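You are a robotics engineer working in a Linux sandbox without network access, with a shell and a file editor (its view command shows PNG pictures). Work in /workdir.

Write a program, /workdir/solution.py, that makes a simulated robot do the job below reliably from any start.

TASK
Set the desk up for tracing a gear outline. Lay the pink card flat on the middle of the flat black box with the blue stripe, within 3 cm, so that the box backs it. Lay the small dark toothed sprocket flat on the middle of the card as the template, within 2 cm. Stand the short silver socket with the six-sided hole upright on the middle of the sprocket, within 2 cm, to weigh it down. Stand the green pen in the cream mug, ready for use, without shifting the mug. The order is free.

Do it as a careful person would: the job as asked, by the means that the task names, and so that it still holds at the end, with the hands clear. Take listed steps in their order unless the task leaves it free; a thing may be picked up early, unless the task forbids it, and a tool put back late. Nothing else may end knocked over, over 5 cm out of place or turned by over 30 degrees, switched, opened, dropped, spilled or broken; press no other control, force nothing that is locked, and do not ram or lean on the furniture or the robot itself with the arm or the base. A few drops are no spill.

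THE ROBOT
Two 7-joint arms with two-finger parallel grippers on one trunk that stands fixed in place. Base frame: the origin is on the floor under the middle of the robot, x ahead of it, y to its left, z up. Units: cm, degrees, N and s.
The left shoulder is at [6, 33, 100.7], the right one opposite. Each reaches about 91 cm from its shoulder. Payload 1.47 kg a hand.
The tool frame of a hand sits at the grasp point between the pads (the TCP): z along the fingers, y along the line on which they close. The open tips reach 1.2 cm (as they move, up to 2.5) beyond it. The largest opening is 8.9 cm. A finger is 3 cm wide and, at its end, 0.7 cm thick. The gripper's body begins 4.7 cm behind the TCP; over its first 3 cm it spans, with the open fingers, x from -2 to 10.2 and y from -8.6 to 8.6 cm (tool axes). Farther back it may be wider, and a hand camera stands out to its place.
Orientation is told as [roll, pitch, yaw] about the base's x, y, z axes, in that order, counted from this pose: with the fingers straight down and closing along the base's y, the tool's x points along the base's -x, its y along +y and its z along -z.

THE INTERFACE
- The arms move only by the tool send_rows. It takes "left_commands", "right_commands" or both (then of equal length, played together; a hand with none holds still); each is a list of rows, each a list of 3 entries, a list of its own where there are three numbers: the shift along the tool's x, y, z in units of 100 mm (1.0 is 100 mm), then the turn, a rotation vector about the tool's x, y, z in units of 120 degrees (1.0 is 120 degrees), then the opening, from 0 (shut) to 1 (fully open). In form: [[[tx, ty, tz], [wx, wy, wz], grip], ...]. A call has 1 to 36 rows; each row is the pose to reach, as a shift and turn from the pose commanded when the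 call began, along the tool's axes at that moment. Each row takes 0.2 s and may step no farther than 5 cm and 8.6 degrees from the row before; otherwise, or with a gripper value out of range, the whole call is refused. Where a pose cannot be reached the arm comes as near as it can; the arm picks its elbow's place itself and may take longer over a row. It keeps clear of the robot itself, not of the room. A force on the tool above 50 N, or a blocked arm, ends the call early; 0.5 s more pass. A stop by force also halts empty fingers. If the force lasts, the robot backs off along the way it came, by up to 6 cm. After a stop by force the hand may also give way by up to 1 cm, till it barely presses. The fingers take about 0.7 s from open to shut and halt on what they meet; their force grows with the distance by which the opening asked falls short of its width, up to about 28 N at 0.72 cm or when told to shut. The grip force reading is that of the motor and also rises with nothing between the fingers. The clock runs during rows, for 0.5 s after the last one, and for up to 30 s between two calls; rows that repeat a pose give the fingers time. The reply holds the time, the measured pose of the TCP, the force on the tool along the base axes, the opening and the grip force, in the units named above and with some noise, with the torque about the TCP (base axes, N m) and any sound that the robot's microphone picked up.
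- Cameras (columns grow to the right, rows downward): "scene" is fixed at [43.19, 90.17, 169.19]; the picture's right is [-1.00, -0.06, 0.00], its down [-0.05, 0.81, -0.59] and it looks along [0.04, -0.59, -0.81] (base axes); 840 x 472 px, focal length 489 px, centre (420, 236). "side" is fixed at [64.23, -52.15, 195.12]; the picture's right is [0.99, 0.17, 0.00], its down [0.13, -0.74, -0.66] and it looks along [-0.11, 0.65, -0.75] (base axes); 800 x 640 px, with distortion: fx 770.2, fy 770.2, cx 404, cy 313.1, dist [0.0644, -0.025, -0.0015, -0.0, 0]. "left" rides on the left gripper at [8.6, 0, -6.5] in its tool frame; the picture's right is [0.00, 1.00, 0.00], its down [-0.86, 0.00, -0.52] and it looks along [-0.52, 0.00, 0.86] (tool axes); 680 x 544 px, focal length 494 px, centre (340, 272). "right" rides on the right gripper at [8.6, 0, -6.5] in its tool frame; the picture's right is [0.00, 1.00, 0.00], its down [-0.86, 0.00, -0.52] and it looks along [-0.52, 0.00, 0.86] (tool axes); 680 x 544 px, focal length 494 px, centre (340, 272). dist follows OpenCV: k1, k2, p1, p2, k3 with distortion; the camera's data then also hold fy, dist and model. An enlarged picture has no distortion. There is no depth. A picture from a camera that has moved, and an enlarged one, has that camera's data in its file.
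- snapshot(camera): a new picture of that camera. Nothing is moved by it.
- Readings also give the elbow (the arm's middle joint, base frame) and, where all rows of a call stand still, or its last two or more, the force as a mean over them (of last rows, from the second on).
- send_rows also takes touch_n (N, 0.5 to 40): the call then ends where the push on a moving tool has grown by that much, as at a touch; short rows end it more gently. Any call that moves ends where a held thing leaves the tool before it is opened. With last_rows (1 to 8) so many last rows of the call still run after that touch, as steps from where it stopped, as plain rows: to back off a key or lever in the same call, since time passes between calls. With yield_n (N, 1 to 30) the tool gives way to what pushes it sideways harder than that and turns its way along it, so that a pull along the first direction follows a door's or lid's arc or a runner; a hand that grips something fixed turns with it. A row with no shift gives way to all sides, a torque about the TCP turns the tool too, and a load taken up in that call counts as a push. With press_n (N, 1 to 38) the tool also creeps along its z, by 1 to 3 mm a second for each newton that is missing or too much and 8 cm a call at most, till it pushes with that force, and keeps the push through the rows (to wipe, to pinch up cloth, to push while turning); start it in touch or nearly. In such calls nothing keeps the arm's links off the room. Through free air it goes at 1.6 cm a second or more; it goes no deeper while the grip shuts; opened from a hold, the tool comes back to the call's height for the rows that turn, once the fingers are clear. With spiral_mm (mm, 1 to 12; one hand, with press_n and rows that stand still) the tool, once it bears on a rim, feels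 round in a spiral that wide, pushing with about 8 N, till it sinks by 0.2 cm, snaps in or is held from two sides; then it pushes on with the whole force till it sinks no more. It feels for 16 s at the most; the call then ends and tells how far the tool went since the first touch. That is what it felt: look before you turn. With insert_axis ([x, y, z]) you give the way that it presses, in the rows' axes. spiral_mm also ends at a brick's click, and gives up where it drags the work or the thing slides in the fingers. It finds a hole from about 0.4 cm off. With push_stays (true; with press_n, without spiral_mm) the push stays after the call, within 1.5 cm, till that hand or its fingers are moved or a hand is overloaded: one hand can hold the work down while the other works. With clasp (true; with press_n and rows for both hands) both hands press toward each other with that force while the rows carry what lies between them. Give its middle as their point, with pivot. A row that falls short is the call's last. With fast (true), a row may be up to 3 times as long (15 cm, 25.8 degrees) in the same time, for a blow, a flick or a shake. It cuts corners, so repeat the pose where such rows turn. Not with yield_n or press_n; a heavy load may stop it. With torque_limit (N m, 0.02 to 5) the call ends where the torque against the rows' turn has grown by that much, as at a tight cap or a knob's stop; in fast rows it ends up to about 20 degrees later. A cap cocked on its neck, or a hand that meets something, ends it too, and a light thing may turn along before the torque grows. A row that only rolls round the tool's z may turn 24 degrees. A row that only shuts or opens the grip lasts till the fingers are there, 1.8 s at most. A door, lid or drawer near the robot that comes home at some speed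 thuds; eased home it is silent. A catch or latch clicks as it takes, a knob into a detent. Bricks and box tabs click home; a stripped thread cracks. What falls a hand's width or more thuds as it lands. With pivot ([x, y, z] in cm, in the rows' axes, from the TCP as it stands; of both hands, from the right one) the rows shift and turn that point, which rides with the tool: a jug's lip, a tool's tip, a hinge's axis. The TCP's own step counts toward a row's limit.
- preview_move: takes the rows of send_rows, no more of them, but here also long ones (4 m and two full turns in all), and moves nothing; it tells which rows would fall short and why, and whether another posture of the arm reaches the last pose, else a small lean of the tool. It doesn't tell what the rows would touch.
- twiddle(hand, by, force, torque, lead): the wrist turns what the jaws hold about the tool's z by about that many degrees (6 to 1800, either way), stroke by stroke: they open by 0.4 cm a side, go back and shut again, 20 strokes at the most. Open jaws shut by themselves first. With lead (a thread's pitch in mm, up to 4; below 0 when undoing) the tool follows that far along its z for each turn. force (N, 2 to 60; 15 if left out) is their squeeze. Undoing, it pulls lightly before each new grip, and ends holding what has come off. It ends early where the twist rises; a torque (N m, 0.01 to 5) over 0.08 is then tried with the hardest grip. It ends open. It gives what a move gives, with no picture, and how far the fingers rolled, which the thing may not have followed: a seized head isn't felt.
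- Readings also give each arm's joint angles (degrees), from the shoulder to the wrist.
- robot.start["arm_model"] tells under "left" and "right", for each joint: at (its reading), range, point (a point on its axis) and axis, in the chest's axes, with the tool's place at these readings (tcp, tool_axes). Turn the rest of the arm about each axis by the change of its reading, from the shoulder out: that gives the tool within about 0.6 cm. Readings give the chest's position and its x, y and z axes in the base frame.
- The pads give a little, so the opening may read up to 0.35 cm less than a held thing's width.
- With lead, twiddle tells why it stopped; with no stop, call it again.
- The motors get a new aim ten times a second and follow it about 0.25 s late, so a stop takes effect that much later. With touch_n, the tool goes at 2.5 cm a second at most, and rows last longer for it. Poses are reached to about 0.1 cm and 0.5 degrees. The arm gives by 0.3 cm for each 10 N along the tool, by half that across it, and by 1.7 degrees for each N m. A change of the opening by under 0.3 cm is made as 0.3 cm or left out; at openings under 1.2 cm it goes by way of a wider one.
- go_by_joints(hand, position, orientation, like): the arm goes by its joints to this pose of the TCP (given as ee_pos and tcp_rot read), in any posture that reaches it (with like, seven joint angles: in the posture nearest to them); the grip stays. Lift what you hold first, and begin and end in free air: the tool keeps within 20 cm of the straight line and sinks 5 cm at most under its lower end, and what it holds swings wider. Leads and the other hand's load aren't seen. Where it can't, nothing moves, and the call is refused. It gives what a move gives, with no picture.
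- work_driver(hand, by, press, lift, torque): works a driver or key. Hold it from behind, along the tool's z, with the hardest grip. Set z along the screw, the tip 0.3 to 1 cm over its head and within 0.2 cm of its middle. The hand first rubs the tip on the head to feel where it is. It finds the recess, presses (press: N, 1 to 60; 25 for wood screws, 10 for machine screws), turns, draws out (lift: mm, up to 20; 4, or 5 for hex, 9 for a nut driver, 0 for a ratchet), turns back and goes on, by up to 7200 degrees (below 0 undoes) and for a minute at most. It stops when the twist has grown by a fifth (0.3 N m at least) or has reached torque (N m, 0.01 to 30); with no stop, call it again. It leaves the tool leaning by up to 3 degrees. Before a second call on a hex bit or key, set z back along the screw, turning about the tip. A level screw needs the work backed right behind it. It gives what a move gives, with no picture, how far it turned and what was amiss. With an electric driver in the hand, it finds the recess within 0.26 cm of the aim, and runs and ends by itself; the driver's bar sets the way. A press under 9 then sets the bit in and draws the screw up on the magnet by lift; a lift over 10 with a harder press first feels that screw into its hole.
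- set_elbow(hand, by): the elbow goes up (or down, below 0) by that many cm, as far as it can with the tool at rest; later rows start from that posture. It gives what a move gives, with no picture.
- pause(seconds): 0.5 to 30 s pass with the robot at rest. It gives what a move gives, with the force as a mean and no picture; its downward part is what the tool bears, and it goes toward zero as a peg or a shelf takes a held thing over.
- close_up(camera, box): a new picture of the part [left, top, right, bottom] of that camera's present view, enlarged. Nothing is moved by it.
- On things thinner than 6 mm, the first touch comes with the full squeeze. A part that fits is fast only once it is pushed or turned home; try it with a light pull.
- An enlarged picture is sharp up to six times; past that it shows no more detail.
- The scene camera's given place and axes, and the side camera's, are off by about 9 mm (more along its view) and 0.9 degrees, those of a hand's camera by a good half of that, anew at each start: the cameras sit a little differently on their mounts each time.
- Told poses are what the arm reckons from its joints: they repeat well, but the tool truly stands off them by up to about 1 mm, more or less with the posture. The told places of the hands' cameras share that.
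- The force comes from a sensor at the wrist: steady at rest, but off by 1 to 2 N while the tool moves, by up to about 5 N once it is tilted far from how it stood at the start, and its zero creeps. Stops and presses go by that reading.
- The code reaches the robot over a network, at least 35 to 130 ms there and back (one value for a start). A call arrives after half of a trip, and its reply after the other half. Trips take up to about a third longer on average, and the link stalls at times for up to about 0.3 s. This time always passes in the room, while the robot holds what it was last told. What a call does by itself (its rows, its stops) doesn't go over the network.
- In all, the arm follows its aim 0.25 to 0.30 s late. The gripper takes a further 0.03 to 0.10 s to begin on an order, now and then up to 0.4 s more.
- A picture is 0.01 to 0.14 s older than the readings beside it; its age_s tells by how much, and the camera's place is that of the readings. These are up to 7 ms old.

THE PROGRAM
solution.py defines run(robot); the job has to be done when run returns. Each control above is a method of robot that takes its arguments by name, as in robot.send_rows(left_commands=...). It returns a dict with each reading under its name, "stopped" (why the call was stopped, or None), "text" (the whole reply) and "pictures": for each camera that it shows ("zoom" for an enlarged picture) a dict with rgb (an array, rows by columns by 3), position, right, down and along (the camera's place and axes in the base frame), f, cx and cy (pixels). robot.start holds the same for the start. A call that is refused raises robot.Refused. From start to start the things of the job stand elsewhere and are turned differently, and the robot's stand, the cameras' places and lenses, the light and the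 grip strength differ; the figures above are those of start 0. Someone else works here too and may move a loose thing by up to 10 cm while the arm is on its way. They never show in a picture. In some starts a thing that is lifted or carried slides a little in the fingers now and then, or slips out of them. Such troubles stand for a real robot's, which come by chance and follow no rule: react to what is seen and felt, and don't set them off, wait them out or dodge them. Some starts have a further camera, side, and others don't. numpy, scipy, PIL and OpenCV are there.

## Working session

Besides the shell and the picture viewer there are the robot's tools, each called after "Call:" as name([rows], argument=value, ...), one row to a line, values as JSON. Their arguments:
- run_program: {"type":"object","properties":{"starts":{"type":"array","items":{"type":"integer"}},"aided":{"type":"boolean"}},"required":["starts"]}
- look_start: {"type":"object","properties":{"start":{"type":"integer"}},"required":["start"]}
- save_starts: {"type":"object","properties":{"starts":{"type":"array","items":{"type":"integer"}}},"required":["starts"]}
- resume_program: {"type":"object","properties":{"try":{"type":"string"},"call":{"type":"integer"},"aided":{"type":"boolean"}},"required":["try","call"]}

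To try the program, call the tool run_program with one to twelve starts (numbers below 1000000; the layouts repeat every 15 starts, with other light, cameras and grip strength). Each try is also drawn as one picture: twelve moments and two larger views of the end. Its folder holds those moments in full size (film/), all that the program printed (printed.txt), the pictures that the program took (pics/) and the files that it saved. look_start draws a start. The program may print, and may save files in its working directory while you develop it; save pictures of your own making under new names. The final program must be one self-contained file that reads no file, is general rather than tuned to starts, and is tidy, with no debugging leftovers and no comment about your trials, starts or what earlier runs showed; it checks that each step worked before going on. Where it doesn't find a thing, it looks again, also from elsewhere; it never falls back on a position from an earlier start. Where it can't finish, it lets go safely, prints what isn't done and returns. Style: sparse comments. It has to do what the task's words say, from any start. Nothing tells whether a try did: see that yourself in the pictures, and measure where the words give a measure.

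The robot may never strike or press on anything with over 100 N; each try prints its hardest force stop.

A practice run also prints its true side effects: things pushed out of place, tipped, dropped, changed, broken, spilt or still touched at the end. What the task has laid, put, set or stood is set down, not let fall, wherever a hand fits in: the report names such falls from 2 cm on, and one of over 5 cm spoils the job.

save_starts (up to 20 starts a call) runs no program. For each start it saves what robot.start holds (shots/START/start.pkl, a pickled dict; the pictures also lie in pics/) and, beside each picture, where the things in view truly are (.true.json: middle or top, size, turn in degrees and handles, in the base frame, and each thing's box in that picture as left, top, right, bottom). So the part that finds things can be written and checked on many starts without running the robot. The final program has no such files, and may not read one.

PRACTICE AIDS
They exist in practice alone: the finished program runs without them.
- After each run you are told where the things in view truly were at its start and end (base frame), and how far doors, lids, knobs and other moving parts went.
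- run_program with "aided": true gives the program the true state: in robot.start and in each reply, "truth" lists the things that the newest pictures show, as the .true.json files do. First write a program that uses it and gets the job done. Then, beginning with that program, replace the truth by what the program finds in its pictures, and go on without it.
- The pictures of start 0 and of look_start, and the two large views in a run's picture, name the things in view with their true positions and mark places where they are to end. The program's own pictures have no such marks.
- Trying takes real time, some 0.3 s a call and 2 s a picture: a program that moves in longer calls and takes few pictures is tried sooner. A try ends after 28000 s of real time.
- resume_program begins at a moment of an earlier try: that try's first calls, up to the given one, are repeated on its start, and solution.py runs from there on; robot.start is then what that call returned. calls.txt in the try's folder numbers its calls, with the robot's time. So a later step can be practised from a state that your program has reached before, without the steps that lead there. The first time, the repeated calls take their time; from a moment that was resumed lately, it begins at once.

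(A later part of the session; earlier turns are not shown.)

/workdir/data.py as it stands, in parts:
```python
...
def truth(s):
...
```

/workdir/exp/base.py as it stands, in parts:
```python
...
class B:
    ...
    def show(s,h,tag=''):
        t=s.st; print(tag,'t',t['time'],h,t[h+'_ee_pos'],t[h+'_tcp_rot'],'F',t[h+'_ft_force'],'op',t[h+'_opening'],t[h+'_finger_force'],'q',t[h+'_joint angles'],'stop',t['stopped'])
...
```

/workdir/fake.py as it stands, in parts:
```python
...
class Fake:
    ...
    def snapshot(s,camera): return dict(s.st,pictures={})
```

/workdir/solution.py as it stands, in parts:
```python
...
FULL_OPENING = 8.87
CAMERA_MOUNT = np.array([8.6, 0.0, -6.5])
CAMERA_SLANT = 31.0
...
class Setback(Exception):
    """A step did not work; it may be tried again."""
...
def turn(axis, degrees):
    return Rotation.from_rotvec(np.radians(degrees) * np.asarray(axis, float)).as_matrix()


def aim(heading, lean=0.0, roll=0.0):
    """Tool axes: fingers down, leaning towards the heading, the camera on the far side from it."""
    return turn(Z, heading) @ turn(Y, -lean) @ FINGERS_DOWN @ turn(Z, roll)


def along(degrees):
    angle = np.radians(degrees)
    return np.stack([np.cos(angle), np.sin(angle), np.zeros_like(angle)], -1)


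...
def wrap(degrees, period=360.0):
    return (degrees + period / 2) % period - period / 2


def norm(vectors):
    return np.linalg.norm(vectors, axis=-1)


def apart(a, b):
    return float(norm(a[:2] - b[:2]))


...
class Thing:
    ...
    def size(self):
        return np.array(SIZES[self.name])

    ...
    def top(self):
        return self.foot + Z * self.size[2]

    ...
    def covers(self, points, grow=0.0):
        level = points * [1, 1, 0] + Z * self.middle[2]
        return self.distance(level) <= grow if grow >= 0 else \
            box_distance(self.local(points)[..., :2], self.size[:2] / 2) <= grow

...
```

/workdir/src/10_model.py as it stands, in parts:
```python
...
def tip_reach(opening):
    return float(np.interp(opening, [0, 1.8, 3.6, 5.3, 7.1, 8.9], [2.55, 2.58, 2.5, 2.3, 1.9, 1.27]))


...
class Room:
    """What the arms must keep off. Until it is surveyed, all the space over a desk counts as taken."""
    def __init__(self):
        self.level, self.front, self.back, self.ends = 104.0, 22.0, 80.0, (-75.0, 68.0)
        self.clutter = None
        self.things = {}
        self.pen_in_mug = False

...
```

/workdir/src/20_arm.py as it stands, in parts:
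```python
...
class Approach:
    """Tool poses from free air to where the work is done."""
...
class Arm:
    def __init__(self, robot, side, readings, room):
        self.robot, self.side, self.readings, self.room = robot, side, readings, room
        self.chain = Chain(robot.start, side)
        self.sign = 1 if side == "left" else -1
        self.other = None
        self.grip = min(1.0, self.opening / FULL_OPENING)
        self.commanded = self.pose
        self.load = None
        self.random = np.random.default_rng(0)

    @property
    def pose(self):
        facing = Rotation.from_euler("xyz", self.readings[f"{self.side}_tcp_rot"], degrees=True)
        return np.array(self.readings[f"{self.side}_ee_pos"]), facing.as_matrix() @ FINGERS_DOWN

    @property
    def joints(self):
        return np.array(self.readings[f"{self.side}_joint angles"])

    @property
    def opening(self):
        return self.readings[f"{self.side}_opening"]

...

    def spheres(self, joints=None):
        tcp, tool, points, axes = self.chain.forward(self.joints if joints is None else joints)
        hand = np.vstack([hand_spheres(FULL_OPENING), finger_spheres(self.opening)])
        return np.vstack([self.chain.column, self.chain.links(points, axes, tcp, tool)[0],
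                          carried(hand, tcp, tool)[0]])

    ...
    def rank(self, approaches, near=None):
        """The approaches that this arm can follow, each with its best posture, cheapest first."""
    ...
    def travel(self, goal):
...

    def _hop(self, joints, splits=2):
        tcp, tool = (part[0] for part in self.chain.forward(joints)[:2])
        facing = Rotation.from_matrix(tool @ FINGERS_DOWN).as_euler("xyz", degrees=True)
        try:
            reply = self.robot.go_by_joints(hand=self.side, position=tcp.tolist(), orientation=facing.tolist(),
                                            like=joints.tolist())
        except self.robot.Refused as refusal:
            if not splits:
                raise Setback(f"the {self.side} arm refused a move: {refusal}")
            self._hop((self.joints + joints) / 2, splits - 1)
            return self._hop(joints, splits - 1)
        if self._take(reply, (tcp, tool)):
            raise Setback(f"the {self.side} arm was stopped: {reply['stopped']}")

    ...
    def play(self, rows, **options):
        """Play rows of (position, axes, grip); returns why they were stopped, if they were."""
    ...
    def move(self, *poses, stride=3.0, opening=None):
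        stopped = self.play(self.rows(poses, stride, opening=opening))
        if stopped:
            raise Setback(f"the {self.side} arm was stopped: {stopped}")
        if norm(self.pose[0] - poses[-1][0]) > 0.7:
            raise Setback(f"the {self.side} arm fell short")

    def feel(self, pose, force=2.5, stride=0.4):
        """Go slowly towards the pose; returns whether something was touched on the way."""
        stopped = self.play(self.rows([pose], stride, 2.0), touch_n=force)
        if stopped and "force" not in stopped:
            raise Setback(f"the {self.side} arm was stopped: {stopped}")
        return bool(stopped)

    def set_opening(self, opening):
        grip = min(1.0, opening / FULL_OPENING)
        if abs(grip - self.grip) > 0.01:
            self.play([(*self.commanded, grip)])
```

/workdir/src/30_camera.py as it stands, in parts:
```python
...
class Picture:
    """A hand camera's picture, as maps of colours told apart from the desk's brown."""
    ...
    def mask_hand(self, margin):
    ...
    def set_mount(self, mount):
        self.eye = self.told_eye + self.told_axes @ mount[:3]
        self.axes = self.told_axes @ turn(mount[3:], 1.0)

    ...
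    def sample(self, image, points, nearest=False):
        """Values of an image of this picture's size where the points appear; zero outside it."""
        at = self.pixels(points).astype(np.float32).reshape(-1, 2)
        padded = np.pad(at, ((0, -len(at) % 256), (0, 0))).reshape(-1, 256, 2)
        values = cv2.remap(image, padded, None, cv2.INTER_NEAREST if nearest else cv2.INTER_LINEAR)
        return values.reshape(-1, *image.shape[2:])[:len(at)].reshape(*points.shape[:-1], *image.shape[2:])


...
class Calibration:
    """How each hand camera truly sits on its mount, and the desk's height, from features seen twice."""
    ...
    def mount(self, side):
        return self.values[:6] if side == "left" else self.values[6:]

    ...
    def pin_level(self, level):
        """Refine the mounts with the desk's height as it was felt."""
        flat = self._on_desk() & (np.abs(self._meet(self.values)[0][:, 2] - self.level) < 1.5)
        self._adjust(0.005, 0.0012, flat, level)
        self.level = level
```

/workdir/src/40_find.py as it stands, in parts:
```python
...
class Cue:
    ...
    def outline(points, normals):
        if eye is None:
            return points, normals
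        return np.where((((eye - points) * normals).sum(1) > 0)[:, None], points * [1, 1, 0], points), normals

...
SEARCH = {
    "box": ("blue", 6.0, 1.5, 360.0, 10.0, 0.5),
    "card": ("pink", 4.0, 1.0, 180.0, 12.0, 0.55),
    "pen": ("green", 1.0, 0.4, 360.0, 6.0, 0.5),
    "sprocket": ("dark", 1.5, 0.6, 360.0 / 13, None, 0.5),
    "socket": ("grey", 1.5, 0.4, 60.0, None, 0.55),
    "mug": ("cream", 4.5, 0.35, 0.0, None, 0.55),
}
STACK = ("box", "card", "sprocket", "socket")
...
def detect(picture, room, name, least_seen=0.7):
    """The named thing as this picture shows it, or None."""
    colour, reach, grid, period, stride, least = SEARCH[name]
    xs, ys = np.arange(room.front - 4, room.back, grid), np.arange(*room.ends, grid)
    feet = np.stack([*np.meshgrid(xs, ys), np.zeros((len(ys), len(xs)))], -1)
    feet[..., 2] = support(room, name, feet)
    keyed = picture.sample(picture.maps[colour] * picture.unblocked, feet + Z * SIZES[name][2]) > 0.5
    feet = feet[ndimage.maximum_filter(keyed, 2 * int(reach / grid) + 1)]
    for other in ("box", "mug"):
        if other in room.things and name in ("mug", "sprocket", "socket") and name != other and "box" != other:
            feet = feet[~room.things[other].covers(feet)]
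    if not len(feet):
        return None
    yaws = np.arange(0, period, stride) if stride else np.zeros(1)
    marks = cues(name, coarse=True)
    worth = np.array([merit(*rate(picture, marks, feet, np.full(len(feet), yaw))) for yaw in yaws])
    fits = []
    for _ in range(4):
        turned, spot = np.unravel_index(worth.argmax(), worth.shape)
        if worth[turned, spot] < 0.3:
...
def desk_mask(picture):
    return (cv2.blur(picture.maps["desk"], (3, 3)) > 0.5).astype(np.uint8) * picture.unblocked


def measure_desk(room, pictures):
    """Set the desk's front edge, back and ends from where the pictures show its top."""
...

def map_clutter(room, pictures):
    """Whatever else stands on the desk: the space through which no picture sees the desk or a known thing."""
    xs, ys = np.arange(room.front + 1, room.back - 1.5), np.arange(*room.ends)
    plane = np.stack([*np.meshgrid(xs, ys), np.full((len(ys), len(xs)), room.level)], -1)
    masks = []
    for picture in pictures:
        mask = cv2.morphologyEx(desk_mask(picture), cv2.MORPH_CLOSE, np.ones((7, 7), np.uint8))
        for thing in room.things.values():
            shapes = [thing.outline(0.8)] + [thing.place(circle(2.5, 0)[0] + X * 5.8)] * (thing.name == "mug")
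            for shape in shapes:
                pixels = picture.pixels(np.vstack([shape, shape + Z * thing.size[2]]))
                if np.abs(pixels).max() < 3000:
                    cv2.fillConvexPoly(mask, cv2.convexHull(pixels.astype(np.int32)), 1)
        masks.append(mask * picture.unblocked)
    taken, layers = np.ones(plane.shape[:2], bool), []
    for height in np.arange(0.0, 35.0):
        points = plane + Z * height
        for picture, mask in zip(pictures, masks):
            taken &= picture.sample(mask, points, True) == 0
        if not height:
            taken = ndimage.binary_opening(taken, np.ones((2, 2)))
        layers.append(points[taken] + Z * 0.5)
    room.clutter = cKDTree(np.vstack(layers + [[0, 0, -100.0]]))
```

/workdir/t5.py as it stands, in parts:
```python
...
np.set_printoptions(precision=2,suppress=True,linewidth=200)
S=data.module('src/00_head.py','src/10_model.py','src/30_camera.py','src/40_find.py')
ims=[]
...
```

View /workdir/start0/pics/000_side.png

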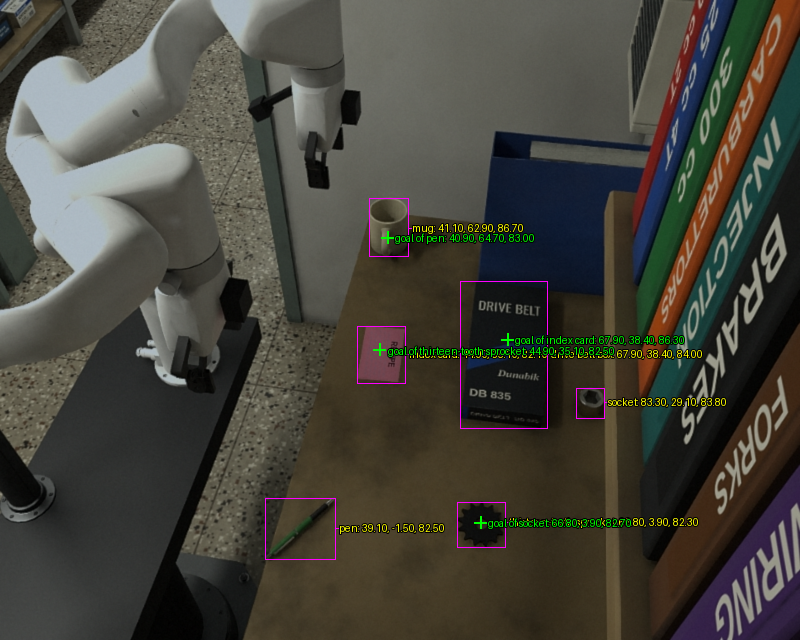

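View /workdir/start0/pics/000_scene.png

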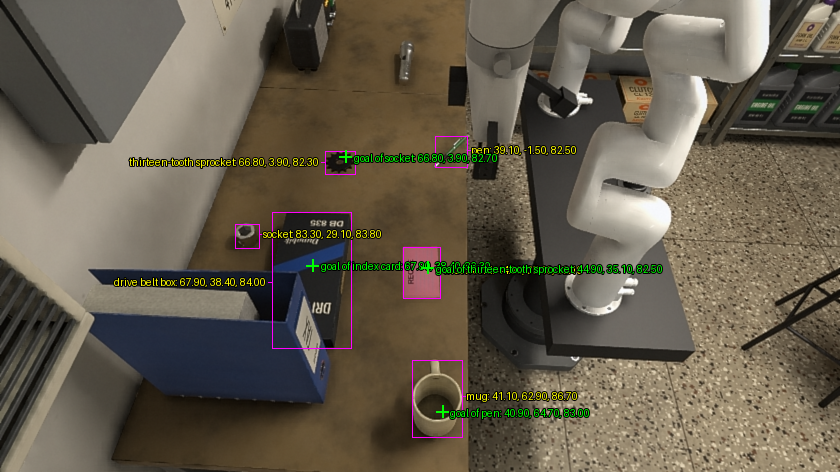

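```bash
cd /workdir && python3 - <<'E'
import re
s=open('src/40_find.py').read()
i=s.index('def map_clutter')
s=s[:i]+'''def map_clutter(room, pictures):
    """Whatever else stands on the desk: the columns of space through which no picture has seen its top."""
    xs, ys = np.arange(room.front + 1, room.back - 1.5), np.arange(*room.ends)
    plane = np.stack([*np.meshgrid(xs, ys), np.full((len(ys), len(xs)), room.level)], -1)
    if room.heights is None:
        room.heights = np.full(plane.shape[:2], 35)
    for thing in room.things.values():
        room.heights[thing.covers(plane, 2.0 if thing.name == "mug" else 1.2)] = 0
    if "mug" in room.things:
        room.heights[norm(plane - room.things["mug"].place(5.8 * X)) < 3.0] = 0
    for picture in pictures:
        mask = cv2.morphologyEx(desk_mask(picture), cv2.MORPH_CLOSE, np.ones((7, 7), np.uint8)) * picture.unblocked
        for height in range(room.heights.max()):
            room.heights[(room.heights > height) & (picture.sample(mask, plane + Z * height, True) > 0)] = height
    heights = ndimage.grey_opening(room.heights, (2, 2))
    room.clutter = cKDTree(np.vstack([plane[heights > height] + Z * (height + 0.5) for height in range(35)] + [-100 * Z]))


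'''
s=s.replace('''    for other in ("box", "mug"):
        if other in room.things and name in ("mug", "sprocket", "socket") and name != other and "box" != other:
            feet = feet[~room.things[other].covers(feet)]
''','''    if name != "mug" and "mug" in room.things:
        feet = feet[~room.things["mug"].covers(feet)]
''')
s=s.replace('''    "box": ("blue", 6.0, 1.5, 360.0, 10.0, 0.5),
    "card": ("pink", 4.0, 1.0, 180.0, 12.0, 0.55),
    "pen": ("green", 1.0, 0.4, 360.0, 6.0, 0.5),
    "sprocket": ("dark", 1.5, 0.6, 360.0 / 13, None, 0.5),
    "socket": ("grey", 1.5, 0.4, 60.0, None, 0.55),
    "mug": ("cream", 4.5, 0.35, 0.0, None, 0.55),''','''    "box": ("blue", 6.0, 1.5, 360.0, 10.0, 0.66),
    "card": ("pink", 4.0, 1.0, 180.0, 12.0, 0.62),
    "pen": ("green", 1.0, 0.4, 360.0, 6.0, 0.62),
    "sprocket": ("dark", 1.5, 0.6, 360.0 / 13, None, 0.62),
    "socket": ("grey", 1.5, 0.4, 60.0, None, 0.68),
    "mug": ("cream", 4.5, 0.35, 0.0, None, 0.62),''')
open('src/40_find.py','w').write(s)
s=open('src/10_model.py').read()
s=s.replace("        self.clutter = None\n","        self.heights = self.clutter = None\n")
open('src/10_model.py','w').write(s)
E
cat > src/50_look.py <<'E'
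# ---------------------------------------------------------------- looking

# For the left hand, mirrored for the right: the camera's place, the heading and the slant of its view.
FIRST_VIEWS = (((40, 6, 128), 145, 0), ((58, 12, 138), 170, -8), ((54, 45, 138), 195, -8))


def view_pose(eye, heading, slant):
    tool = aim(heading, slant - CAMERA_SLANT)
    return np.asarray(eye, float) - tool @ CAMERA_MOUNT, tool


def backed(pose, distance):
    return pose[0] - pose[1][:, 2] * distance, pose[1]


def raised(pose, height):
    return pose[0] + Z * height, pose[1]


class Lookout:
    """Keeps the room's model up to date with the hand cameras."""

    def __init__(self, robot):
        self.robot, self.room = robot, Room()
        readings = dict(robot.start)
        self.arms = left, right = [Arm(robot, side, readings, self.room) for side in ("left", "right")]
        left.other, right.other = right, left
        self.things = self.room.things
        self.last_seen = {}
        self.calibration = None
        self.desk_tones = {}

    def best(self, approaches, arms=None):
        """The arm and the approach that cost least, or None."""
        found = [(arm, ranked[0]) for arm in arms or self.arms for ranked in [arm.rank(approaches)] if ranked]
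        return min(found, key=lambda pair: pair[1].cost + 2 * pair[0].parked, default=None)

    def photograph(self, arm, reply=None):
        data = (reply or self.robot.snapshot(camera=arm.side))["pictures"][arm.side]
        picture = Picture(data, arm.side, arm.pose, arm.opening, self.desk_tones.get(arm.side), arm.load)
        self.desk_tones[arm.side] = picture.desk_tone
        if self.calibration:
            picture.set_mount(self.calibration.mount(arm.side))
            picture.mask_hand(0.25)
        return picture

    def survey(self):
        pictures = [self.photograph(arm, self.robot.start) for arm in self.arms if arm.side in self.robot.start["pictures"]]
        for arm in self.arms[::-1]:
            for eye, heading, slant in FIRST_VIEWS:
                pose = view_pose(np.multiply(eye, [1, arm.sign, 1]), heading * arm.sign, slant)
                for approach in arm.rank([Approach([pose], arm.opening)])[:1]:
                    arm.go(approach)
                    pictures.append(self.photograph(arm))
        calibration = Calibration(pictures)
        self._model(pictures, calibration.level)
        calibration.pin_level(self._feel_desk())
        self._model(pictures, calibration.level)
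        self.calibration = calibration

    def _model(self, pictures, level):
        self.room.level, self.room.heights = level, None
        for picture in pictures:
            picture.mask_hand(0.25)
        measure_desk(self.room, pictures)
        self.things.clear()
        for name in ("box", "mug", "card", "pen", "sprocket", "socket"):
            found = [thing for picture in pictures for thing in [detect(picture, self.room, name)] if thing]
            if found:
                self.note(max(found, key=lambda thing: thing.score))
        map_clutter(self.room, pictures)

    def free_spots(self, near, skip=(), room_needed=7.0):
        """Places on the bare desk, those near the given one and with room around them first."""
        room = self.room
        grid = np.meshgrid(np.arange(room.front + 8, room.back - 8, 2.0), np.arange(*room.ends, 2.0), room.level)
        spots = np.stack(grid, -1).reshape(-1, 3)
        free = room.distance(spots + Z * 0.5, ("desk", *skip))
        cost = norm(spots[:, :2] - near[:2]) - 3 * np.minimum(free, 11.0)
        return [spots[i] for i in np.argsort(cost) if free[i] > room_needed]

    def _feel_desk(self):
        for spot in self.free_spots(np.array([45.0, 15.0]), room_needed=4.5)[:200:10]:
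            downs = [(spot + Z * tip_reach(3.6), aim(heading)) for heading in range(0, 360, 30)]
            found = self.best([Approach([raised(down, 7), raised(down, 1.5), down], 3.6, ("", "desk")) for down in downs])
            if found:
                arm, approach = found
                arm.go(approach)
                arm.move(raised(approach.poses[-1], 2.5), opening=3.6)
                touched = arm.feel(raised(approach.poses[-1], -2.5), stride=0.25)
                level = arm.pose[0][2] - tip_reach(3.6)
                arm.move(approach.poses[0])
                if touched:
                    return level
        raise Setback("the desk's top was not felt")

    def note(self, thing):
        self.things[thing.name] = self.last_seen[thing.name] = thing
        return thing

    def sight(self, picture, name, least_seen=0.6):
        thing = detect(picture, self.room, name, least_seen)
        return thing and self.note(thing)

    def view(self, point, distance=30.0, arms=None):
        """A picture of the point from about that far, taken as nearly from above as an arm manages."""
        for slants in ((0, -12, 12), (-25, 25, -38, -50)):
            views = []
            for slant, heading in itertools.product(slants, range(0, 360, 30)):
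                eye = point - distance * aim(heading, slant)[:, 2]
                views.append(Approach([view_pose(eye, heading, slant)], FULL_OPENING, cost=abs(slant) / 15))
            found = self.best(views, arms)
            if found:
                arm, approach = found
                arm.go(approach)
                picture = self.photograph(arm)
                map_clutter(self.room, [picture])
                return picture
        return None

    def search(self, name):
        """Look for a thing where it was last seen, then all over the desk."""
        room = self.room
        self.things.pop(name, None)
        places = [np.array([x, y, room.level]) for x in (room.front + 14, room.back - 16)
                  for y in np.arange(room.ends[0] + 14, room.ends[1], 24.0)]
        if name in self.last_seen:
            last = self.last_seen[name].foot
            places = [last] + sorted(places, key=lambda place: apart(place, last))
        for place in places:
            picture = self.view(place, 38.0)
            if picture and self.sight(picture, name):
                return self.things[name]
        raise Setback(f"the {name} was not found")

    def find(self, name):
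        return self.things.get(name) or self.search(name)


E
cat > src/60_work.py <<'E'
# ---------------------------------------------------------------- picking and placing

# Width between the pads, opening on the way in, and height of the fingertips above the thing's foot.
GRIPS = {"pen": (1.0, 3.6, 0.12), "sprocket": (7.2, FULL_OPENING, 0.1), "socket": (4.2, 7.1, 0.7)}
PEN_GRIP = 4.6
HOVER = 10.0


def pinch_pose(name, point, heading, lean):
    """The tool pose that holds a thing at this point, the fingers' lowest corner just off what it stands on."""
    width, _, clearance = GRIPS[name]
    tool, side = aim(heading, lean), 1.0 if lean >= 0 else -1.0
    corner = point + Z * clearance - side * along(heading) * np.interp(abs(lean), [0, 12, 45], [1.5, 0.6, 0.0])
    return corner - tool @ [1.5 * side, 0, tip_reach(width)], tool


def held_spheres(thing, pose):
    spheres = thing.spheres()
    return np.column_stack([(spheres[:, :3] - pose[0]) @ pose[1], spheres[:, 3]])


def moved_with(pose, before, after):
    """The tool pose that keeps its place on a thing that went from before to after."""
    spin = turn(Z, after.yaw - before.yaw)
    return after.foot + spin @ (pose[0] - before.foot), spin @ pose[1]


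class Handler(Lookout):
    def beneath(self, point):
        return ("desk", *(name for name in STACK if name in self.things and self.things[name].covers(point)))

    def grasps(self, thing, lean):
        if thing.name == "pen":
            holds = [(thing.place(-PEN_GRIP * X), thing.yaw)]
        elif thing.name == "sprocket":
            # Two teeth face each other squarely when a tooth or a notch points along the heading.
            holds = [(thing.foot + along(heading) * 0.44 * (-1) ** k * (lean != 0), heading)
                     for k in range(26) for heading in [thing.yaw + k * 180 / 13]]
        else:
            holds = [(thing.foot, heading) for heading in np.arange(0, 360, 15.0)]
        poses = [pinch_pose(thing.name, point, heading, lean) for point, heading in holds]
        return [Approach([backed(pose, HOVER), backed(pose, 4.0), pose], GRIPS[thing.name][1],
                         (thing.name, *self.beneath(thing.foot)), cost=abs(lean) / 8) for pose in poses]

    def grasp(self, arm, approach, thing):
        """Take the thing by the planned approach, following it if it lies a little differently."""
        name, (width, opening, clearance) = thing.name, GRIPS[thing.name]
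        arm.go(approach)
        arm.set_opening(opening)
        pose = approach.poses[-1]
        for distance in (HOVER, 4.0):
            arm.move(backed(pose, distance))
            seen = self.sight(self.photograph(arm), name, 0.5)
            if not seen:
                del self.things[name]
                raise Setback(f"the {name} is no longer where it was")
            turned = wrap(seen.yaw - thing.yaw, SEARCH[name][3]) * (name != "socket")
            if apart(seen.foot, thing.foot) > 1.5 or abs(turned) > 15:
                raise Setback(f"the {name} has moved")
            seen = replace(seen, yaw=thing.yaw + turned)
            pose, thing = moved_with(pose, thing, seen), seen
        arm.move(raised(pose, 0.8) if name == "pen" else backed(pose, max(0.6, thing.size[2] - 0.2)), stride=1.5)
        if name == "socket":
            if arm.feel(pose, 4.0, 0.5):
                raise Setback("the fingers met something on the way to the socket")
        else:
            rise = clearance + (tip_reach(width) - tip_reach(opening)) * -pose[1][2, 2]
            touched = arm.feel(raised(pose, -rise - 0.6), stride=0.2)
            if touched and arm.pose[0][2] > pose[0][2] - rise + 0.4:
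                raise Setback(f"the fingers came down on the {name}")
            if touched:
                pose = np.array([*pose[0][:2], arm.pose[0][2] + rise]), pose[1]
            arm.move(pose)
        arm.close(width)
        if abs(arm.opening - width + 0.15) > 0.5:
            arm.set_opening(opening)
            raise Setback(f"the fingers did not close on the {name}")
        arm.take(thing, self.things.pop(name) and held_spheres(thing, pose))
        arm.move(raised(pose, 1.0), stride=0.5)
        arm.move(backed(raised(pose, 1.0), 6.0), stride=2.0)
        return thing, pose

    def settings(self, thing, pose, foot):
        """Ways to set a round thing, held in this pose, down at the foot."""
        load, touches = held_spheres(thing, pose), (thing.name, *self.beneath(foot))
        poses = [moved_with(pose, thing, replace(thing, foot=foot, yaw=yaw)) for yaw in np.arange(0, 360, 15.0)]
        return [Approach([backed(pose, 14.0), backed(pose, 7.0), raised(pose, 1.0), pose], GRIPS[thing.name][1],
                         touches, load) for pose in poses]

    def plan_carry(self, thing, foot, leans):
        """The arm and grasp with which the thing can best be both taken and set down."""
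        plans = []
        for lean in leans:
            if plans and min(plan[0] for plan in plans) < abs(lean) / 8 + 9:
                break
            for arm in self.arms:
                for grasp in arm.rank(self.grasps(thing, lean))[:1]:
                    for setting in arm.rank(self.settings(thing, grasp.poses[-1], foot), grasp.joints)[:1]:
                        plans.append((grasp.cost + setting.cost, arm, grasp))
        return min(plans, key=lambda plan: plan[0])[1:] if plans else None

    def carry(self, arm, grasp, thing, onto=None, foot=None):
        """Take a round thing and set it down on the middle of another, or at a place on the desk."""
        thing, grip = self.grasp(arm, grasp, thing)
        for _ in range(4):
            foot = self.things[onto].top if onto else foot
            found = self.best(self.settings(thing, grip, foot), [arm])
            if not found:
                raise Setback(f"there is no way to set the {thing.name} down")
            arm.go(found[1])
            seen = onto and self.sight(self.photograph(arm), onto, 0.4)
            if onto and not seen:
                raise Setback(f"the {onto} is no longer where it was")
            shift = seen.top - foot if onto else np.zeros(3)
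            if norm(shift) < 1.5:
                break
        poses = [(tcp + shift, tool) for tcp, tool in found[1].poses]
        arm.move(*poses[1:-1], stride=2.0)
        if not arm.feel(raised(poses[-1], -0.8), stride=0.15):
            raise Setback(f"nothing took the {thing.name}'s weight")
        self.note(replace(thing, foot=foot + shift))
        arm.release(GRIPS[thing.name][1])
        arm.move(raised(poses[-1], 1.0), poses[1], poses[0], stride=2.0)

    def stack(self, name, onto):
        thing, below = self.find(name), self.find(onto)
        leans = (0, -8, 8, -15, 15, -22) + (-30, -40, -50) * (name == "socket")
        plan = self.plan_carry(thing, below.top, leans)
        if plan:
            return self.carry(*plan, thing, onto)
        for foot in self.free_spots(np.array([52.0, 0.0]), (name,))[:60:6]:
            plan = apart(foot, thing.foot) > 6 and self.plan_carry(thing, foot, leans)
            if plan:
                return self.carry(*plan, thing, foot=foot)
        raise Setback(f"the {name} is out of reach")

    # -------------------------------------------------------------- the pen

    def insertions(self, pen, grip, mug):
        """Ways to lower the pen, held in this pose, tip first into the mug."""
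        load, approaches = held_spheres(pen, grip), []
        tip = pen.place([pen.size[0] / 2, 0, 0.5])
        for heading, slant in itertools.product(range(0, 360, 15), (0, 12)):
            spin = turn(Z, heading) @ turn(Y, 90 + slant) @ turn(Z, -pen.yaw)
            rest = mug.foot + Z * 0.7 - along(heading) * 4.5 * np.tan(np.radians(slant))
            inside = rest + spin @ (grip[0] - tip), spin @ grip[1]
            above = raised(inside, mug.size[2] + 2.0)
            aside = above[0] - along(heading) * 9.0 + Z, above[1]
            approaches.append(Approach([aside, above, raised(inside, 5.0), inside], GRIPS["pen"][1],
                                       ("pen", "mug", "desk"), load, slant / 12))
        return approaches

    def plan_pen(self, pen, mug):
        plans = []
        for lean, arm in itertools.product((0, 10, 20), self.arms):
            for grasp in arm.rank(self.grasps(pen, lean)):
                for insertion in arm.rank(self.insertions(pen, grasp.poses[-1], mug), grasp.joints)[:1]:
                    plans.append((grasp.cost + insertion.cost, arm, grasp))
        return min(plans, key=lambda plan: plan[0])[1:] if plans else None

    def stand_pen(self):
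        pen, mug = self.find("pen"), self.find("mug")
        plan = self.plan_pen(pen, mug)
        if not plan:
            raise Setback("the pen is out of reach")
        arm, grasp = plan
        pen, grip = self.grasp(arm, grasp, pen)
        for _ in range(4):
            mug = self.things["mug"]
            found = self.best(self.insertions(pen, grip, mug), [arm])
            if not found:
                raise Setback("there is no way to bring the pen to the mug")
            arm.go(found[1])
            seen = self.sight(self.photograph(arm), "mug", 0.4)
            if not seen:
                raise Setback("the mug is no longer where it was")
            shift = seen.foot - mug.foot
            if norm(shift) < 1.5:
                break
        _, above, half_way, inside = [(tcp + shift, tool) for tcp, tool in found[1].poses]
        arm.move(above, stride=2.0)
        if arm.feel(raised(inside, 1.5), 2.5, 0.5):
            raise Setback("the pen met something on its way into the mug")
        arm.feel(raised(inside, -0.6), 1.5, 0.15)
        self.photograph(arm)
        arm.release(3.0)
        self.room.pen_in_mug = True
        arm.move(raised(inside, 8.0), stride=1.0)


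E
cat > src/70_card.py <<'E'
# ---------------------------------------------------------------- the card

LEDGE = 1.1
SLIDE_OPENING = 3.6


class Job(Handler):
    def slide_route(self, card, goal):
        """Places for the card's middle on a clear way to the goal, or None."""
        def clear(a, b):
            steps = np.linspace(a, b, 2 + int(apart(a, b)))[:, None] - card.foot + card.outline() + Z * 0.3
            gaps = self.room.distance(steps, ("desk", "card")).min(1)
            return gaps.min() > min(1.2, gaps[0] - 0.1)

        if clear(card.foot, goal):
            return [goal]
        corners = [np.array([x, y, goal[2]]) for x in np.arange(goal[0] + 2, card.foot[0] + 8, 3.0)
                   for y in np.arange(min(goal[1], card.foot[1]) - 18, max(goal[1], card.foot[1]) + 18, 3.0)]
        corners.sort(key=lambda corner: apart(card.foot, corner) + apart(corner, goal))
        return next(([corner, goal] for corner in corners if clear(card.foot, corner) and clear(corner, goal)), None)

    def slides(self, card, route, offset):
        """Ways to press on the card, that far from its middle, and draw it along the route."""
        places = [card.foot] + [a + (b - a) * t for a, b in zip([card.foot, *route], route)
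                                for t in np.linspace(0, 1, 2 + int(apart(a, b) / 5))[1:]]
        approaches = []
        for heading in range(0, 360, 15):
            poses = [(place + offset + Z * (card.size[2] + tip_reach(SLIDE_OPENING)), aim(heading)) for place in places]
            approaches.append(Approach([raised(poses[0], HOVER), *poses, raised(poses[-1], HOVER)], SLIDE_OPENING,
                                       ("card", *self.beneath(card.foot)), cost=abs(wrap(heading - card.yaw + 90, 180)) / 30))
        return approaches

    def slide(self, arm, approach, card):
        arm.go(approach)
        arm.set_opening(SLIDE_OPENING)
        seen = self.sight(self.photograph(arm), "card", 0.5)
        if not seen:
            del self.things["card"]
            raise Setback("the card is no longer where it was")
        if apart(seen.foot, card.foot) > 1.0:
            raise Setback("the card has moved")
        shift = seen.foot - card.foot
        first, *rest = [(tcp + shift, tool) for tcp, tool in approach.poses[1:-1]]
        rest[-1] = approach.poses[-2]
        arm.move(raised(first, 0.8))
        if not arm.feel(raised(first, -0.6), stride=0.2):
            raise Setback("the card was not felt")
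        drop = Z * (arm.commanded[0][2] - first[0][2])
        rows = [(*arm.commanded, arm.grip)] * 4 + arm.rows([(tcp + drop, tool) for tcp, tool in rest], 0.6)
        stopped = arm.play(rows + rows[-1:] * 2, press_n=4.0)
        arm.move(raised(arm.commanded, 1.0), stride=0.5)
        arm.move(approach.poses[-1])
        if not self.sight(self.photograph(arm), "card", 0.5):
            del self.things["card"]
        if stopped:
            raise Setback(f"the card's slide was stopped: {stopped}")

    def edge_pinches(self, card):
        """Ways to take the card by its faces where it overhangs the desk's front edge."""
        ray = card.foot - np.outer(np.arange(0, 8, 0.05), X)
        rim = ray[card.covers(ray)][-1]
        approaches = []
        for heading, roll in itertools.product(range(-60, 61, 10), (90, -90)):
            depth = min(self.room.front - 0.55 - 1.5 * abs(np.sin(np.radians(heading))), rim[0] + 1.8)
            tool = aim(heading, 90, roll)
            pose = np.array([depth, rim[1], rim[2] + 0.25]) - tool[:, 2] * tip_reach(0), tool
            approaches.append(Approach([backed(pose, 5.0), pose, raised(pose, 9.0)], SLIDE_OPENING, ("card",),
                                       cost=abs(heading) / 15))
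        return approaches

    def layings(self, card, grip, box):
        """Ways to bring the card, held in this pose, down on the box with its far edge first."""
        load, approaches = held_spheres(card, grip), []
        for yaw, tilt in itertools.product(box.yaw + np.arange(0, 360, 15.0), (24, 32, 40)):
            laid = replace(card, foot=box.top, yaw=yaw)
            tcp, tool = moved_with(grip, card, laid)
            downhill = tool[:, 2] * [1, 1, 0]
            corners = laid.outline(count=8)
            hinge, spin = corners[(corners @ downhill).argmax()], turn(np.cross(Z, downhill), tilt)
            pose = hinge + spin @ (tcp - hinge), spin @ tool
            cost = abs(np.sin(np.radians(yaw - box.yaw))) * 3 + tilt / 8
            approaches.append(Approach([raised(backed(pose, 5.0), 6.0), raised(pose, 1.5), pose], SLIDE_OPENING,
                                       ("card", "box"), load, cost))
        return approaches

    def plan_pinch(self, card, box):
        plans = []
        for arm in self.arms:
            for pinch in arm.rank(self.edge_pinches(card))[:2]:
                for laying in arm.rank(self.layings(card, pinch.poses[1], box), pinch.joints)[:1]:
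                    plans.append((pinch.cost + laying.cost, arm, pinch))
        return min(plans, key=lambda plan: plan[0], default=None)

    def slide_to_edge(self, card, box):
        plans = []
        for aside in (0, 6, -6, 12, -12, 18, -18, 24, -24, 32, -32, 40, -40):
            if plans and min(plan[0] for plan in plans) < abs(aside) / 3 + 22:
                break
            goal = np.array([self.room.front + LEDGE, card.foot[1] + aside, card.foot[2]])
            route = self.slide_route(card, goal)
            pinch = route and self.plan_pinch(replace(card, foot=goal), box)
            if pinch:
                if apart(card.foot, goal) > 9:
                    route[-1] = goal + 3 * (route[-1] - [card.foot, *route][-2]) / -apart(route[-1], [card.foot, *route][-2])
                found = self.best(self.slides(card, route, 1.6 * X))
                if found:
                    plans.append((pinch[0] + found[1].cost + abs(aside) / 3 + 3 * len(route), *found))
        if not plans:
            raise Setback("there is no way to slide the card to the desk's edge")
        self.slide(*min(plans, key=lambda plan: plan[0])[1:], card)

    def lay_card(self):
        card, box = self.find("card"), self.find("box")
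        plan = card.foot[0] < self.room.front + LEDGE + 0.5 and self.plan_pinch(card, box)
        if not plan:
            return self.slide_to_edge(card, box)
        _, arm, pinch = plan
        grip = pinch.poses[1]
        arm.set_opening(SLIDE_OPENING)
        arm.go(pinch)
        self.photograph(arm)
        if arm.feel(grip, 4.0, 0.5):
            raise Setback("the fingers met something on the way to the card")
        self.photograph(arm)
        arm.close(0.2)
        self.photograph(arm)
        arm.take(card, self.things.pop("card") and held_spheres(card, grip))
        arm.move(raised(grip, 2.0), pinch.poses[2], stride=1.5)
        self.photograph(arm)
        found = self.best(self.layings(card, grip, box), [arm])
        arm.go(found[1])
        self.photograph(arm)
        self.robot.snapshot(camera="scene")
        arm.move(found[1].poses[1])
        self.robot.snapshot(camera="scene")
        return True


E
python3 - <<'E'
s=open('/workdir/src/20_arm.py').read()
s=s.replace('''    def spheres(self, joints=None):''','''    @property
    def parked(self):
        return np.abs(self.joints - self.resting).max() < 8

    def spheres(self, joints=None):''')
s=s.replace('''    def _hop(self''','''    def park(self):
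        if not self.parked:
            self.travel(self.resting)

    def go(self, approach):
        self.other.park()
        self.travel(approach.joints)

    def _hop(self''')
s=s.replace('''        self.load = None
        self.random''','''        self.held = self.load = None
        self.random''')
s=s.rstrip()+'''

    def close(self, width):
        """Shut the fingers on something about this wide, slowly over the last part."""
        grips = np.arange(self.grip, (width - 0.9) / FULL_OPENING, -0.04)[1:]
        self.play([(*self.commanded, max(grip, 0.0)) for grip in [*grips, 0, 0, 0]])

    def take(self, thing, load):
        self.held, self.load = thing, load

    def release(self, opening):
        self.held = self.load = None
        grips = np.linspace(self.opening + 0.3, opening, 6) / FULL_OPENING
        self.play([(*self.commanded, min(grip, 1.0)) for grip in grips])


'''
open('/workdir/src/20_arm.py','w').write(s)
E
cat > exp/dbg.py <<'E'

# ---- development only
import time as _time
np.set_printoptions(precision=2,suppress=True,linewidth=220)
_LOG=[]
def log(*a):
    with open('log.txt','a') as f: print(*a,file=f)
class Spy:
    def __init__(s,r): s.r=r; s.start=r.start; s.Refused=r.Refused; s.n=0; s.truth={}; s.upd(r.start)
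    def upd(s,rep):
        for t in rep.get('truth') or []: s.truth[t['name']]=t
    def __getattr__(s,k):
        f=getattr(s.r,k)
        def g(**kw):
            s.n+=1
            try: rep=f(**kw)
            except s.Refused as e: log(s.n,k,'REFUSED',e); raise
            s.upd(rep)
            h=kw.get('hand') or ('left' if 'left_commands' in kw else 'right' if 'right_commands' in kw else kw.get('camera'))
            o={a:b for a,b in kw.items() if not a.endswith('commands') and a not in('position','orientation','like','hand','camera')}
            if k in('snapshot','close_up'):
                log(s.n,'t%.1f'%rep['time'],k,h,' | '.join('%s %s y%s t%s'%(t['name'].split()[-1],t['centre'],t['yaw'],t['tilt']) for t in rep.get('truth') or []))
            else: log(s.n,'t%.1f'%rep['time'],k[:5],h,len(kw.get(h+'_commands',[])),o,rep[h+'_ee_pos'],rep[h+'_tcp_rot'],'F',rep[h+'_ft_force'],'op',rep[h+'_opening'],rep[h+'_finger_force'],'q',np.round(rep[h+'_joint angles']).astype(int).tolist(),'STOP '+rep['stopped'] if rep['stopped'] else '')
            return rep
        return g
def _trace(cls,name,show=lambda r:''):
    f=getattr(cls,name)
    def g(self,*a,**k):
        t=_time.process_time(); log('>>',name,*[x for x in a if isinstance(x,(str,Thing))])
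        try: r=f(self,*a,**k)
        except Setback as e: log('!!',name,e); raise
        log('<<',name,'%.1fs'%(_time.process_time()-t),show(r)); return r
    setattr(cls,name,g)
def _ap(a): return 'cost %.1f z%s q%s'%(a.cost,a.poses[-1][1][:,2],np.round(a.joints).astype(int).tolist())
def _plan(r): return r and (r[-2].side,_ap(r[-1]))
for _n in('sight','search'): _trace(Job,_n,str)
for _n in('plan_carry','plan_pen','plan_pinch'): _trace(Job,_n,_plan)
for _n in('survey','stand_pen','lay_card','stack','slide','grasp','slide_to_edge'): _trace(Job,_n)
_trace(Job,'_feel_desk',str)
E
cat > exp/r1.py <<'E'
def run(robot):
    job=Job(Spy(robot))
    job.survey(); log(job.things, job.room.front, job.room.back, job.room.ends)
    try:
        job.stand_pen()
        job.view(job.things['mug'].top,22)
        for _ in range(5):
            if job.lay_card(): break
    except Setback as e: print('setback',e)
E
cat src/*.py exp/dbg.py exp/r1.py > solution.py && python3 -c "import solution"
```

```text
(no output)
```

Call:
run_program(starts=[0,9], aided=true)

```text
start 0: the program crashed; ended at 7 s after 3 calls; force stops 0; side effects: none; picture: runs/007_start0/film.png
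truly, at the start (base frame, cm): index card middle [44.9, 35.1, 82.1], turned -86.0 degrees; drive belt box middle [67.9, 38.4, 84.0], turned 1.0 degrees; thirteen-tooth sprocket middle [66.8, 3.9, 82.3], turned -155.0 degrees; socket middle [83.3, 29.1, 83.8], turned 174.0 degrees; pen middle [39.1, -1.5, 82.5], turned 55.0 degrees; mug middle [41.1, 62.9, 86.7], turned -86.0 degrees
truly, at the end (base frame, cm): index card middle [44.9, 35.1, 82.1], turned -86.0 degrees; drive belt box middle [67.9, 38.4, 84.0], turned 1.0 degrees; thirteen-tooth sprocket middle [66.8, 3.9, 82.3], turned -155.0 degrees; socket middle [83.3, 29.1, 83.8], turned 174.0 degrees; pen middle [39.1, -1.5, 82.5], turned 55.0 degrees; mug middle [41.1, 62.9, 86.7], turned -86.0 degrees
Traceback (most recent call last):
  File "solution.py", line 1453, in run
    job.survey(); log(job.things, job.room.front, job.room.back, job.room.ends)
    ~~~~~~~~~~^^
  File "solution.py", line 1441, in g
    try: r=f(self,*a,**k)
           ~^^^^^^^^^^^^^
  File "solution.py", line 998, in survey
    pictures.append(self.photograph(arm))
                    ~~~~~~~~~~~~~~~^^^^^
  File "solution.py", line 983, in photograph
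    data = (reply or self.robot.snapshot(camera=arm.side))["pictures"][arm.side]
                     ~~~~~~~~~~~~~~~~~~~^^^^^^^^^^^^^^^^^
  File "solution.py", line 1433, in g
    log(s.n,'t%.1f'%rep['time'],k,h,' | '.join('%s %s y%s t%s'%(t['name'].split()[-1],t['centre'],t['yaw'],t['tilt']) for t in rep.get('truth') or []))
                    ~~~^^^^^^^^
KeyError: 'time'

start 9: the program crashed; ended at 8 s after 4 calls; force stops 0; side effects: none; picture: runs/007_start9/film.png
truly, at the start (base frame, cm): index card middle [33.9, 32.2, 82.1], turned -86.0 degrees; drive belt box middle [69.1, 2.2, 84.0], turned 60.0 degrees; thirteen-tooth sprocket middle [82.6, -18.5, 82.3], turned -48.0 degrees; socket middle [76.2, 36.3, 83.8], turned -26.0 degrees; pen middle [42.6, -3.4, 82.5], turned 50.0 degrees; mug middle [59.2, 33.1, 86.7], turned -97.0 degrees
truly, at the end (base frame, cm): index card middle [33.9, 32.2, 82.1], turned -86.0 degrees; drive belt box middle [69.1, 2.2, 84.0], turned 60.0 degrees; thirteen-tooth sprocket middle [82.6, -18.5, 82.3], turned -48.0 degrees; socket middle [76.2, 36.3, 83.8], turned -26.0 degrees; pen middle [42.6, -3.4, 82.5], turned 50.0 degrees; mug middle [59.2, 33.1, 86.7], turned -97.0 degrees
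Traceback (most recent call last):
  File "solution.py", line 1453, in run
    job.survey(); log(job.things, job.room.front, job.room.back, job.room.ends)
    ~~~~~~~~~~^^
  File "solution.py", line 1441, in g
    try: r=f(self,*a,**k)
           ~^^^^^^^^^^^^^
  File "solution.py", line 998, in survey
    pictures.append(self.photograph(arm))
                    ~~~~~~~~~~~~~~~^^^^^
  File "solution.py", line 983, in photograph
    data = (reply or self.robot.snapshot(camera=arm.side))["pictures"][arm.side]
                     ~~~~~~~~~~~~~~~~~~~^^^^^^^^^^^^^^^^^
  File "solution.py", line 1433, in g
    log(s.n,'t%.1f'%rep['time'],k,h,' | '.join('%s %s y%s t%s'%(t['name'].split()[-1],t['centre'],t['yaw'],t['tilt']) for t in rep.get('truth') or []))
                    ~~~^^^^^^^^
KeyError: 'time'
```

```bash
cd /workdir && sed -i "s/log(s.n,'t%.1f'%rep\['time'\],k,h,' | '/log(s.n,k,h,' | '/" exp/dbg.py && cat src/*.py exp/dbg.py exp/r1.py > solution.py && ls runs/007_start9 runs/007_start9/pics; cat runs/007_start9/calls.txt | cut -c1-200; cat runs/007_start9/log.txt
```

```text
runs/007_start9:
calls.txt
film
film.png
log.txt
pics
printed.txt
solution.py

runs/007_start9/pics:
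000_left.json
000_left.png
000_right.json
000_right.png
000_scene.json
000_scene.png
000_side.json
000_side.png
005_right.json
005_right.png
1 2.3 s go_by_joints
2 4.5 s go_by_joints
3 8.1 s go_by_joints
4 8.1 s snapshot
>> survey
1 t2.3 go_by left 0 {} [31.91, 35.65, 124.28] [-7.3, 3.3, 105.4] F [0.1, -0.2, 0.0] op 8.89 0.0 q [14, -38, -10, 104, -6, 105, -71] 
2 t4.5 go_by left 0 {} [27.38, 45.41, 128.51] [-0.1, 15.1, -149.8] F [-0.2, 0.0, 0.2] op 8.89 0.1 q [-30, -40, 0, 100, 0, 105, 0] 
3 t8.1 go_by right 0 {} [36.72, -8.35, 118.0] [0.0, 31.1, -145.1] F [0.2, 0.1, -0.1] op 8.89 0.0 q [32, -38, 5, 127, 2, 60, 2] 
```

Call:
run_program(starts=[0,9], aided=true)

```text
start 0: the program crashed; ended at 15 s after 12 calls; force stops 0; side effects: none; picture: runs/008_start0/film.png
truly, at the start (base frame, cm): index card middle [44.9, 35.1, 82.1], turned -86.0 degrees; drive belt box middle [67.9, 38.4, 84.0], turned 1.0 degrees; thirteen-tooth sprocket middle [66.8, 3.9, 82.3], turned -155.0 degrees; socket middle [83.3, 29.1, 83.8], turned 174.0 degrees; pen middle [39.1, -1.5, 82.5], turned 55.0 degrees; mug middle [41.1, 62.9, 86.7], turned -86.0 degrees
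truly, at the end (base frame, cm): index card middle [44.9, 35.1, 82.1], turned -86.0 degrees; drive belt box middle [67.9, 38.4, 84.0], turned 1.0 degrees; thirteen-tooth sprocket middle [66.8, 3.9, 82.3], turned -155.0 degrees; socket middle [83.3, 29.1, 83.8], turned 174.0 degrees; pen middle [39.1, -1.5, 82.5], turned 55.0 degrees; mug middle [41.1, 62.9, 86.7], turned -86.0 degrees; key cabinet door middle [86.6, 29.9, 143.0], turned to 0.0 degrees (shut 0.0, open 105.0)
truly, parts that move: key cabinet door turns from 0 (shut) to 105 (open) degrees: 0 at the start, 0 to 0 on the way, 0 at the end
Traceback (most recent call last):
  File "solution.py", line 1453, in run
    job.survey(); log(job.things, job.room.front, job.room.back, job.room.ends)
    ~~~~~~~~~~^^
  File "solution.py", line 1441, in g
    try: r=f(self,*a,**k)
           ~^^^^^^^^^^^^^
  File "solution.py", line 998, in survey
    pictures.append(self.photograph(arm))
                    ~~~~~~~~~~~~~~~^^^^^
  File "solution.py", line 983, in photograph
    data = (reply or self.robot.snapshot(camera=arm.side))["pictures"][arm.side]
                     ~~~~~~~~~~~~~~~~~~~^^^^^^^^^^^^^^^^^
  File "solution.py", line 1433, in g
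    log(s.n,k,h,' | '.join('%s %s y%s t%s'%(t['name'].split()[-1],t['centre'],t['yaw'],t['tilt']) for t in rep.get('truth') or []))
                ~~~~~~~~~~^^^^^^^^^^^^^^^^^^^^^^^^^^^^^^^^^^^^^^^^^^^^^^^^^^^^^^^^^^^^^^^^^^^^^^^^^^^^^^^^^^^^^^^^^^^^^^^^^^^^^^^^
  File "solution.py", line 1433, in <genexpr>
    log(s.n,k,h,' | '.join('%s %s y%s t%s'%(t['name'].split()[-1],t['centre'],t['yaw'],t['tilt']) for t in rep.get('truth') or []))
                                                                              ~^^^^^^^
KeyError: 'yaw'

start 9: the program crashed; ended at 17 s after 13 calls; force stops 0; side effects: none; picture: runs/008_start9/film.png
truly, at the start (base frame, cm): index card middle [33.9, 32.2, 82.1], turned -86.0 degrees; drive belt box middle [69.1, 2.2, 84.0], turned 60.0 degrees; thirteen-tooth sprocket middle [82.6, -18.5, 82.3], turned -48.0 degrees; socket middle [76.2, 36.3, 83.8], turned -26.0 degrees; pen middle [42.6, -3.4, 82.5], turned 50.0 degrees; mug middle [59.2, 33.1, 86.7], turned -97.0 degrees
truly, at the end (base frame, cm): index card middle [33.9, 32.2, 82.1], turned -86.0 degrees; drive belt box middle [69.1, 2.2, 84.0], turned 60.0 degrees; thirteen-tooth sprocket middle [82.6, -18.5, 82.3], turned -48.0 degrees; socket middle [76.2, 36.3, 83.8], turned -26.0 degrees; pen middle [42.6, -3.4, 82.5], turned 50.0 degrees; mug middle [59.2, 33.1, 86.7], turned -97.0 degrees; key cabinet door middle [81.6, 24.9, 143.0], turned to 0.0 degrees (shut 0.0, open 105.0)
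truly, parts that move: key cabinet door turns from 0 (shut) to 105 (open) degrees: 0 at the start, 0 to 0 on the way, 0 at the end
Traceback (most recent call last):
  File "solution.py", line 1453, in run
    job.survey(); log(job.things, job.room.front, job.room.back, job.room.ends)
    ~~~~~~~~~~^^
  File "solution.py", line 1441, in g
    try: r=f(self,*a,**k)
           ~^^^^^^^^^^^^^
  File "solution.py", line 998, in survey
    pictures.append(self.photograph(arm))
                    ~~~~~~~~~~~~~~~^^^^^
  File "solution.py", line 983, in photograph
    data = (reply or self.robot.snapshot(camera=arm.side))["pictures"][arm.side]
                     ~~~~~~~~~~~~~~~~~~~^^^^^^^^^^^^^^^^^
  File "solution.py", line 1433, in g
    log(s.n,k,h,' | '.join('%s %s y%s t%s'%(t['name'].split()[-1],t['centre'],t['yaw'],t['tilt']) for t in rep.get('truth') or []))
                ~~~~~~~~~~^^^^^^^^^^^^^^^^^^^^^^^^^^^^^^^^^^^^^^^^^^^^^^^^^^^^^^^^^^^^^^^^^^^^^^^^^^^^^^^^^^^^^^^^^^^^^^^^^^^^^^^^
  File "solution.py", line 1433, in <genexpr>
    log(s.n,k,h,' | '.join('%s %s y%s t%s'%(t['name'].split()[-1],t['centre'],t['yaw'],t['tilt']) for t in rep.get('truth') or []))
                                                                              ~^^^^^^^
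KeyError: 'yaw'
```

```bash
cd /workdir && sed -i "s/t\['centre'\],t\['yaw'\],t\['tilt'\]) for t in rep.get('truth') or \[\]))/t['centre'],t['yaw'],t['tilt']) for t in rep.get('truth') or [] if 'yaw' in t and 'binder' not in t['name']))/" exp/dbg.py && cat >> exp/dbg.py <<'E'
def guarded(f):
    def run(robot):
        import traceback
        try: f(Spy(robot))
        except Exception as e: log(traceback.format_exc()); print('ENDED BY',repr(e)[:150])
    return run
E
cat > exp/r1.py <<'E'
@guarded
def run(robot):
    job=Job(robot)
    job.survey(); log(job.things, job.room.front, job.room.back, job.room.ends)
    job.stand_pen()
    job.view(job.things['mug'].top,22)
    for _ in range(5):
        if job.lay_card(): break
E
cat src/*.py exp/dbg.py exp/r1.py > solution.py
```

```text
(no output)
```

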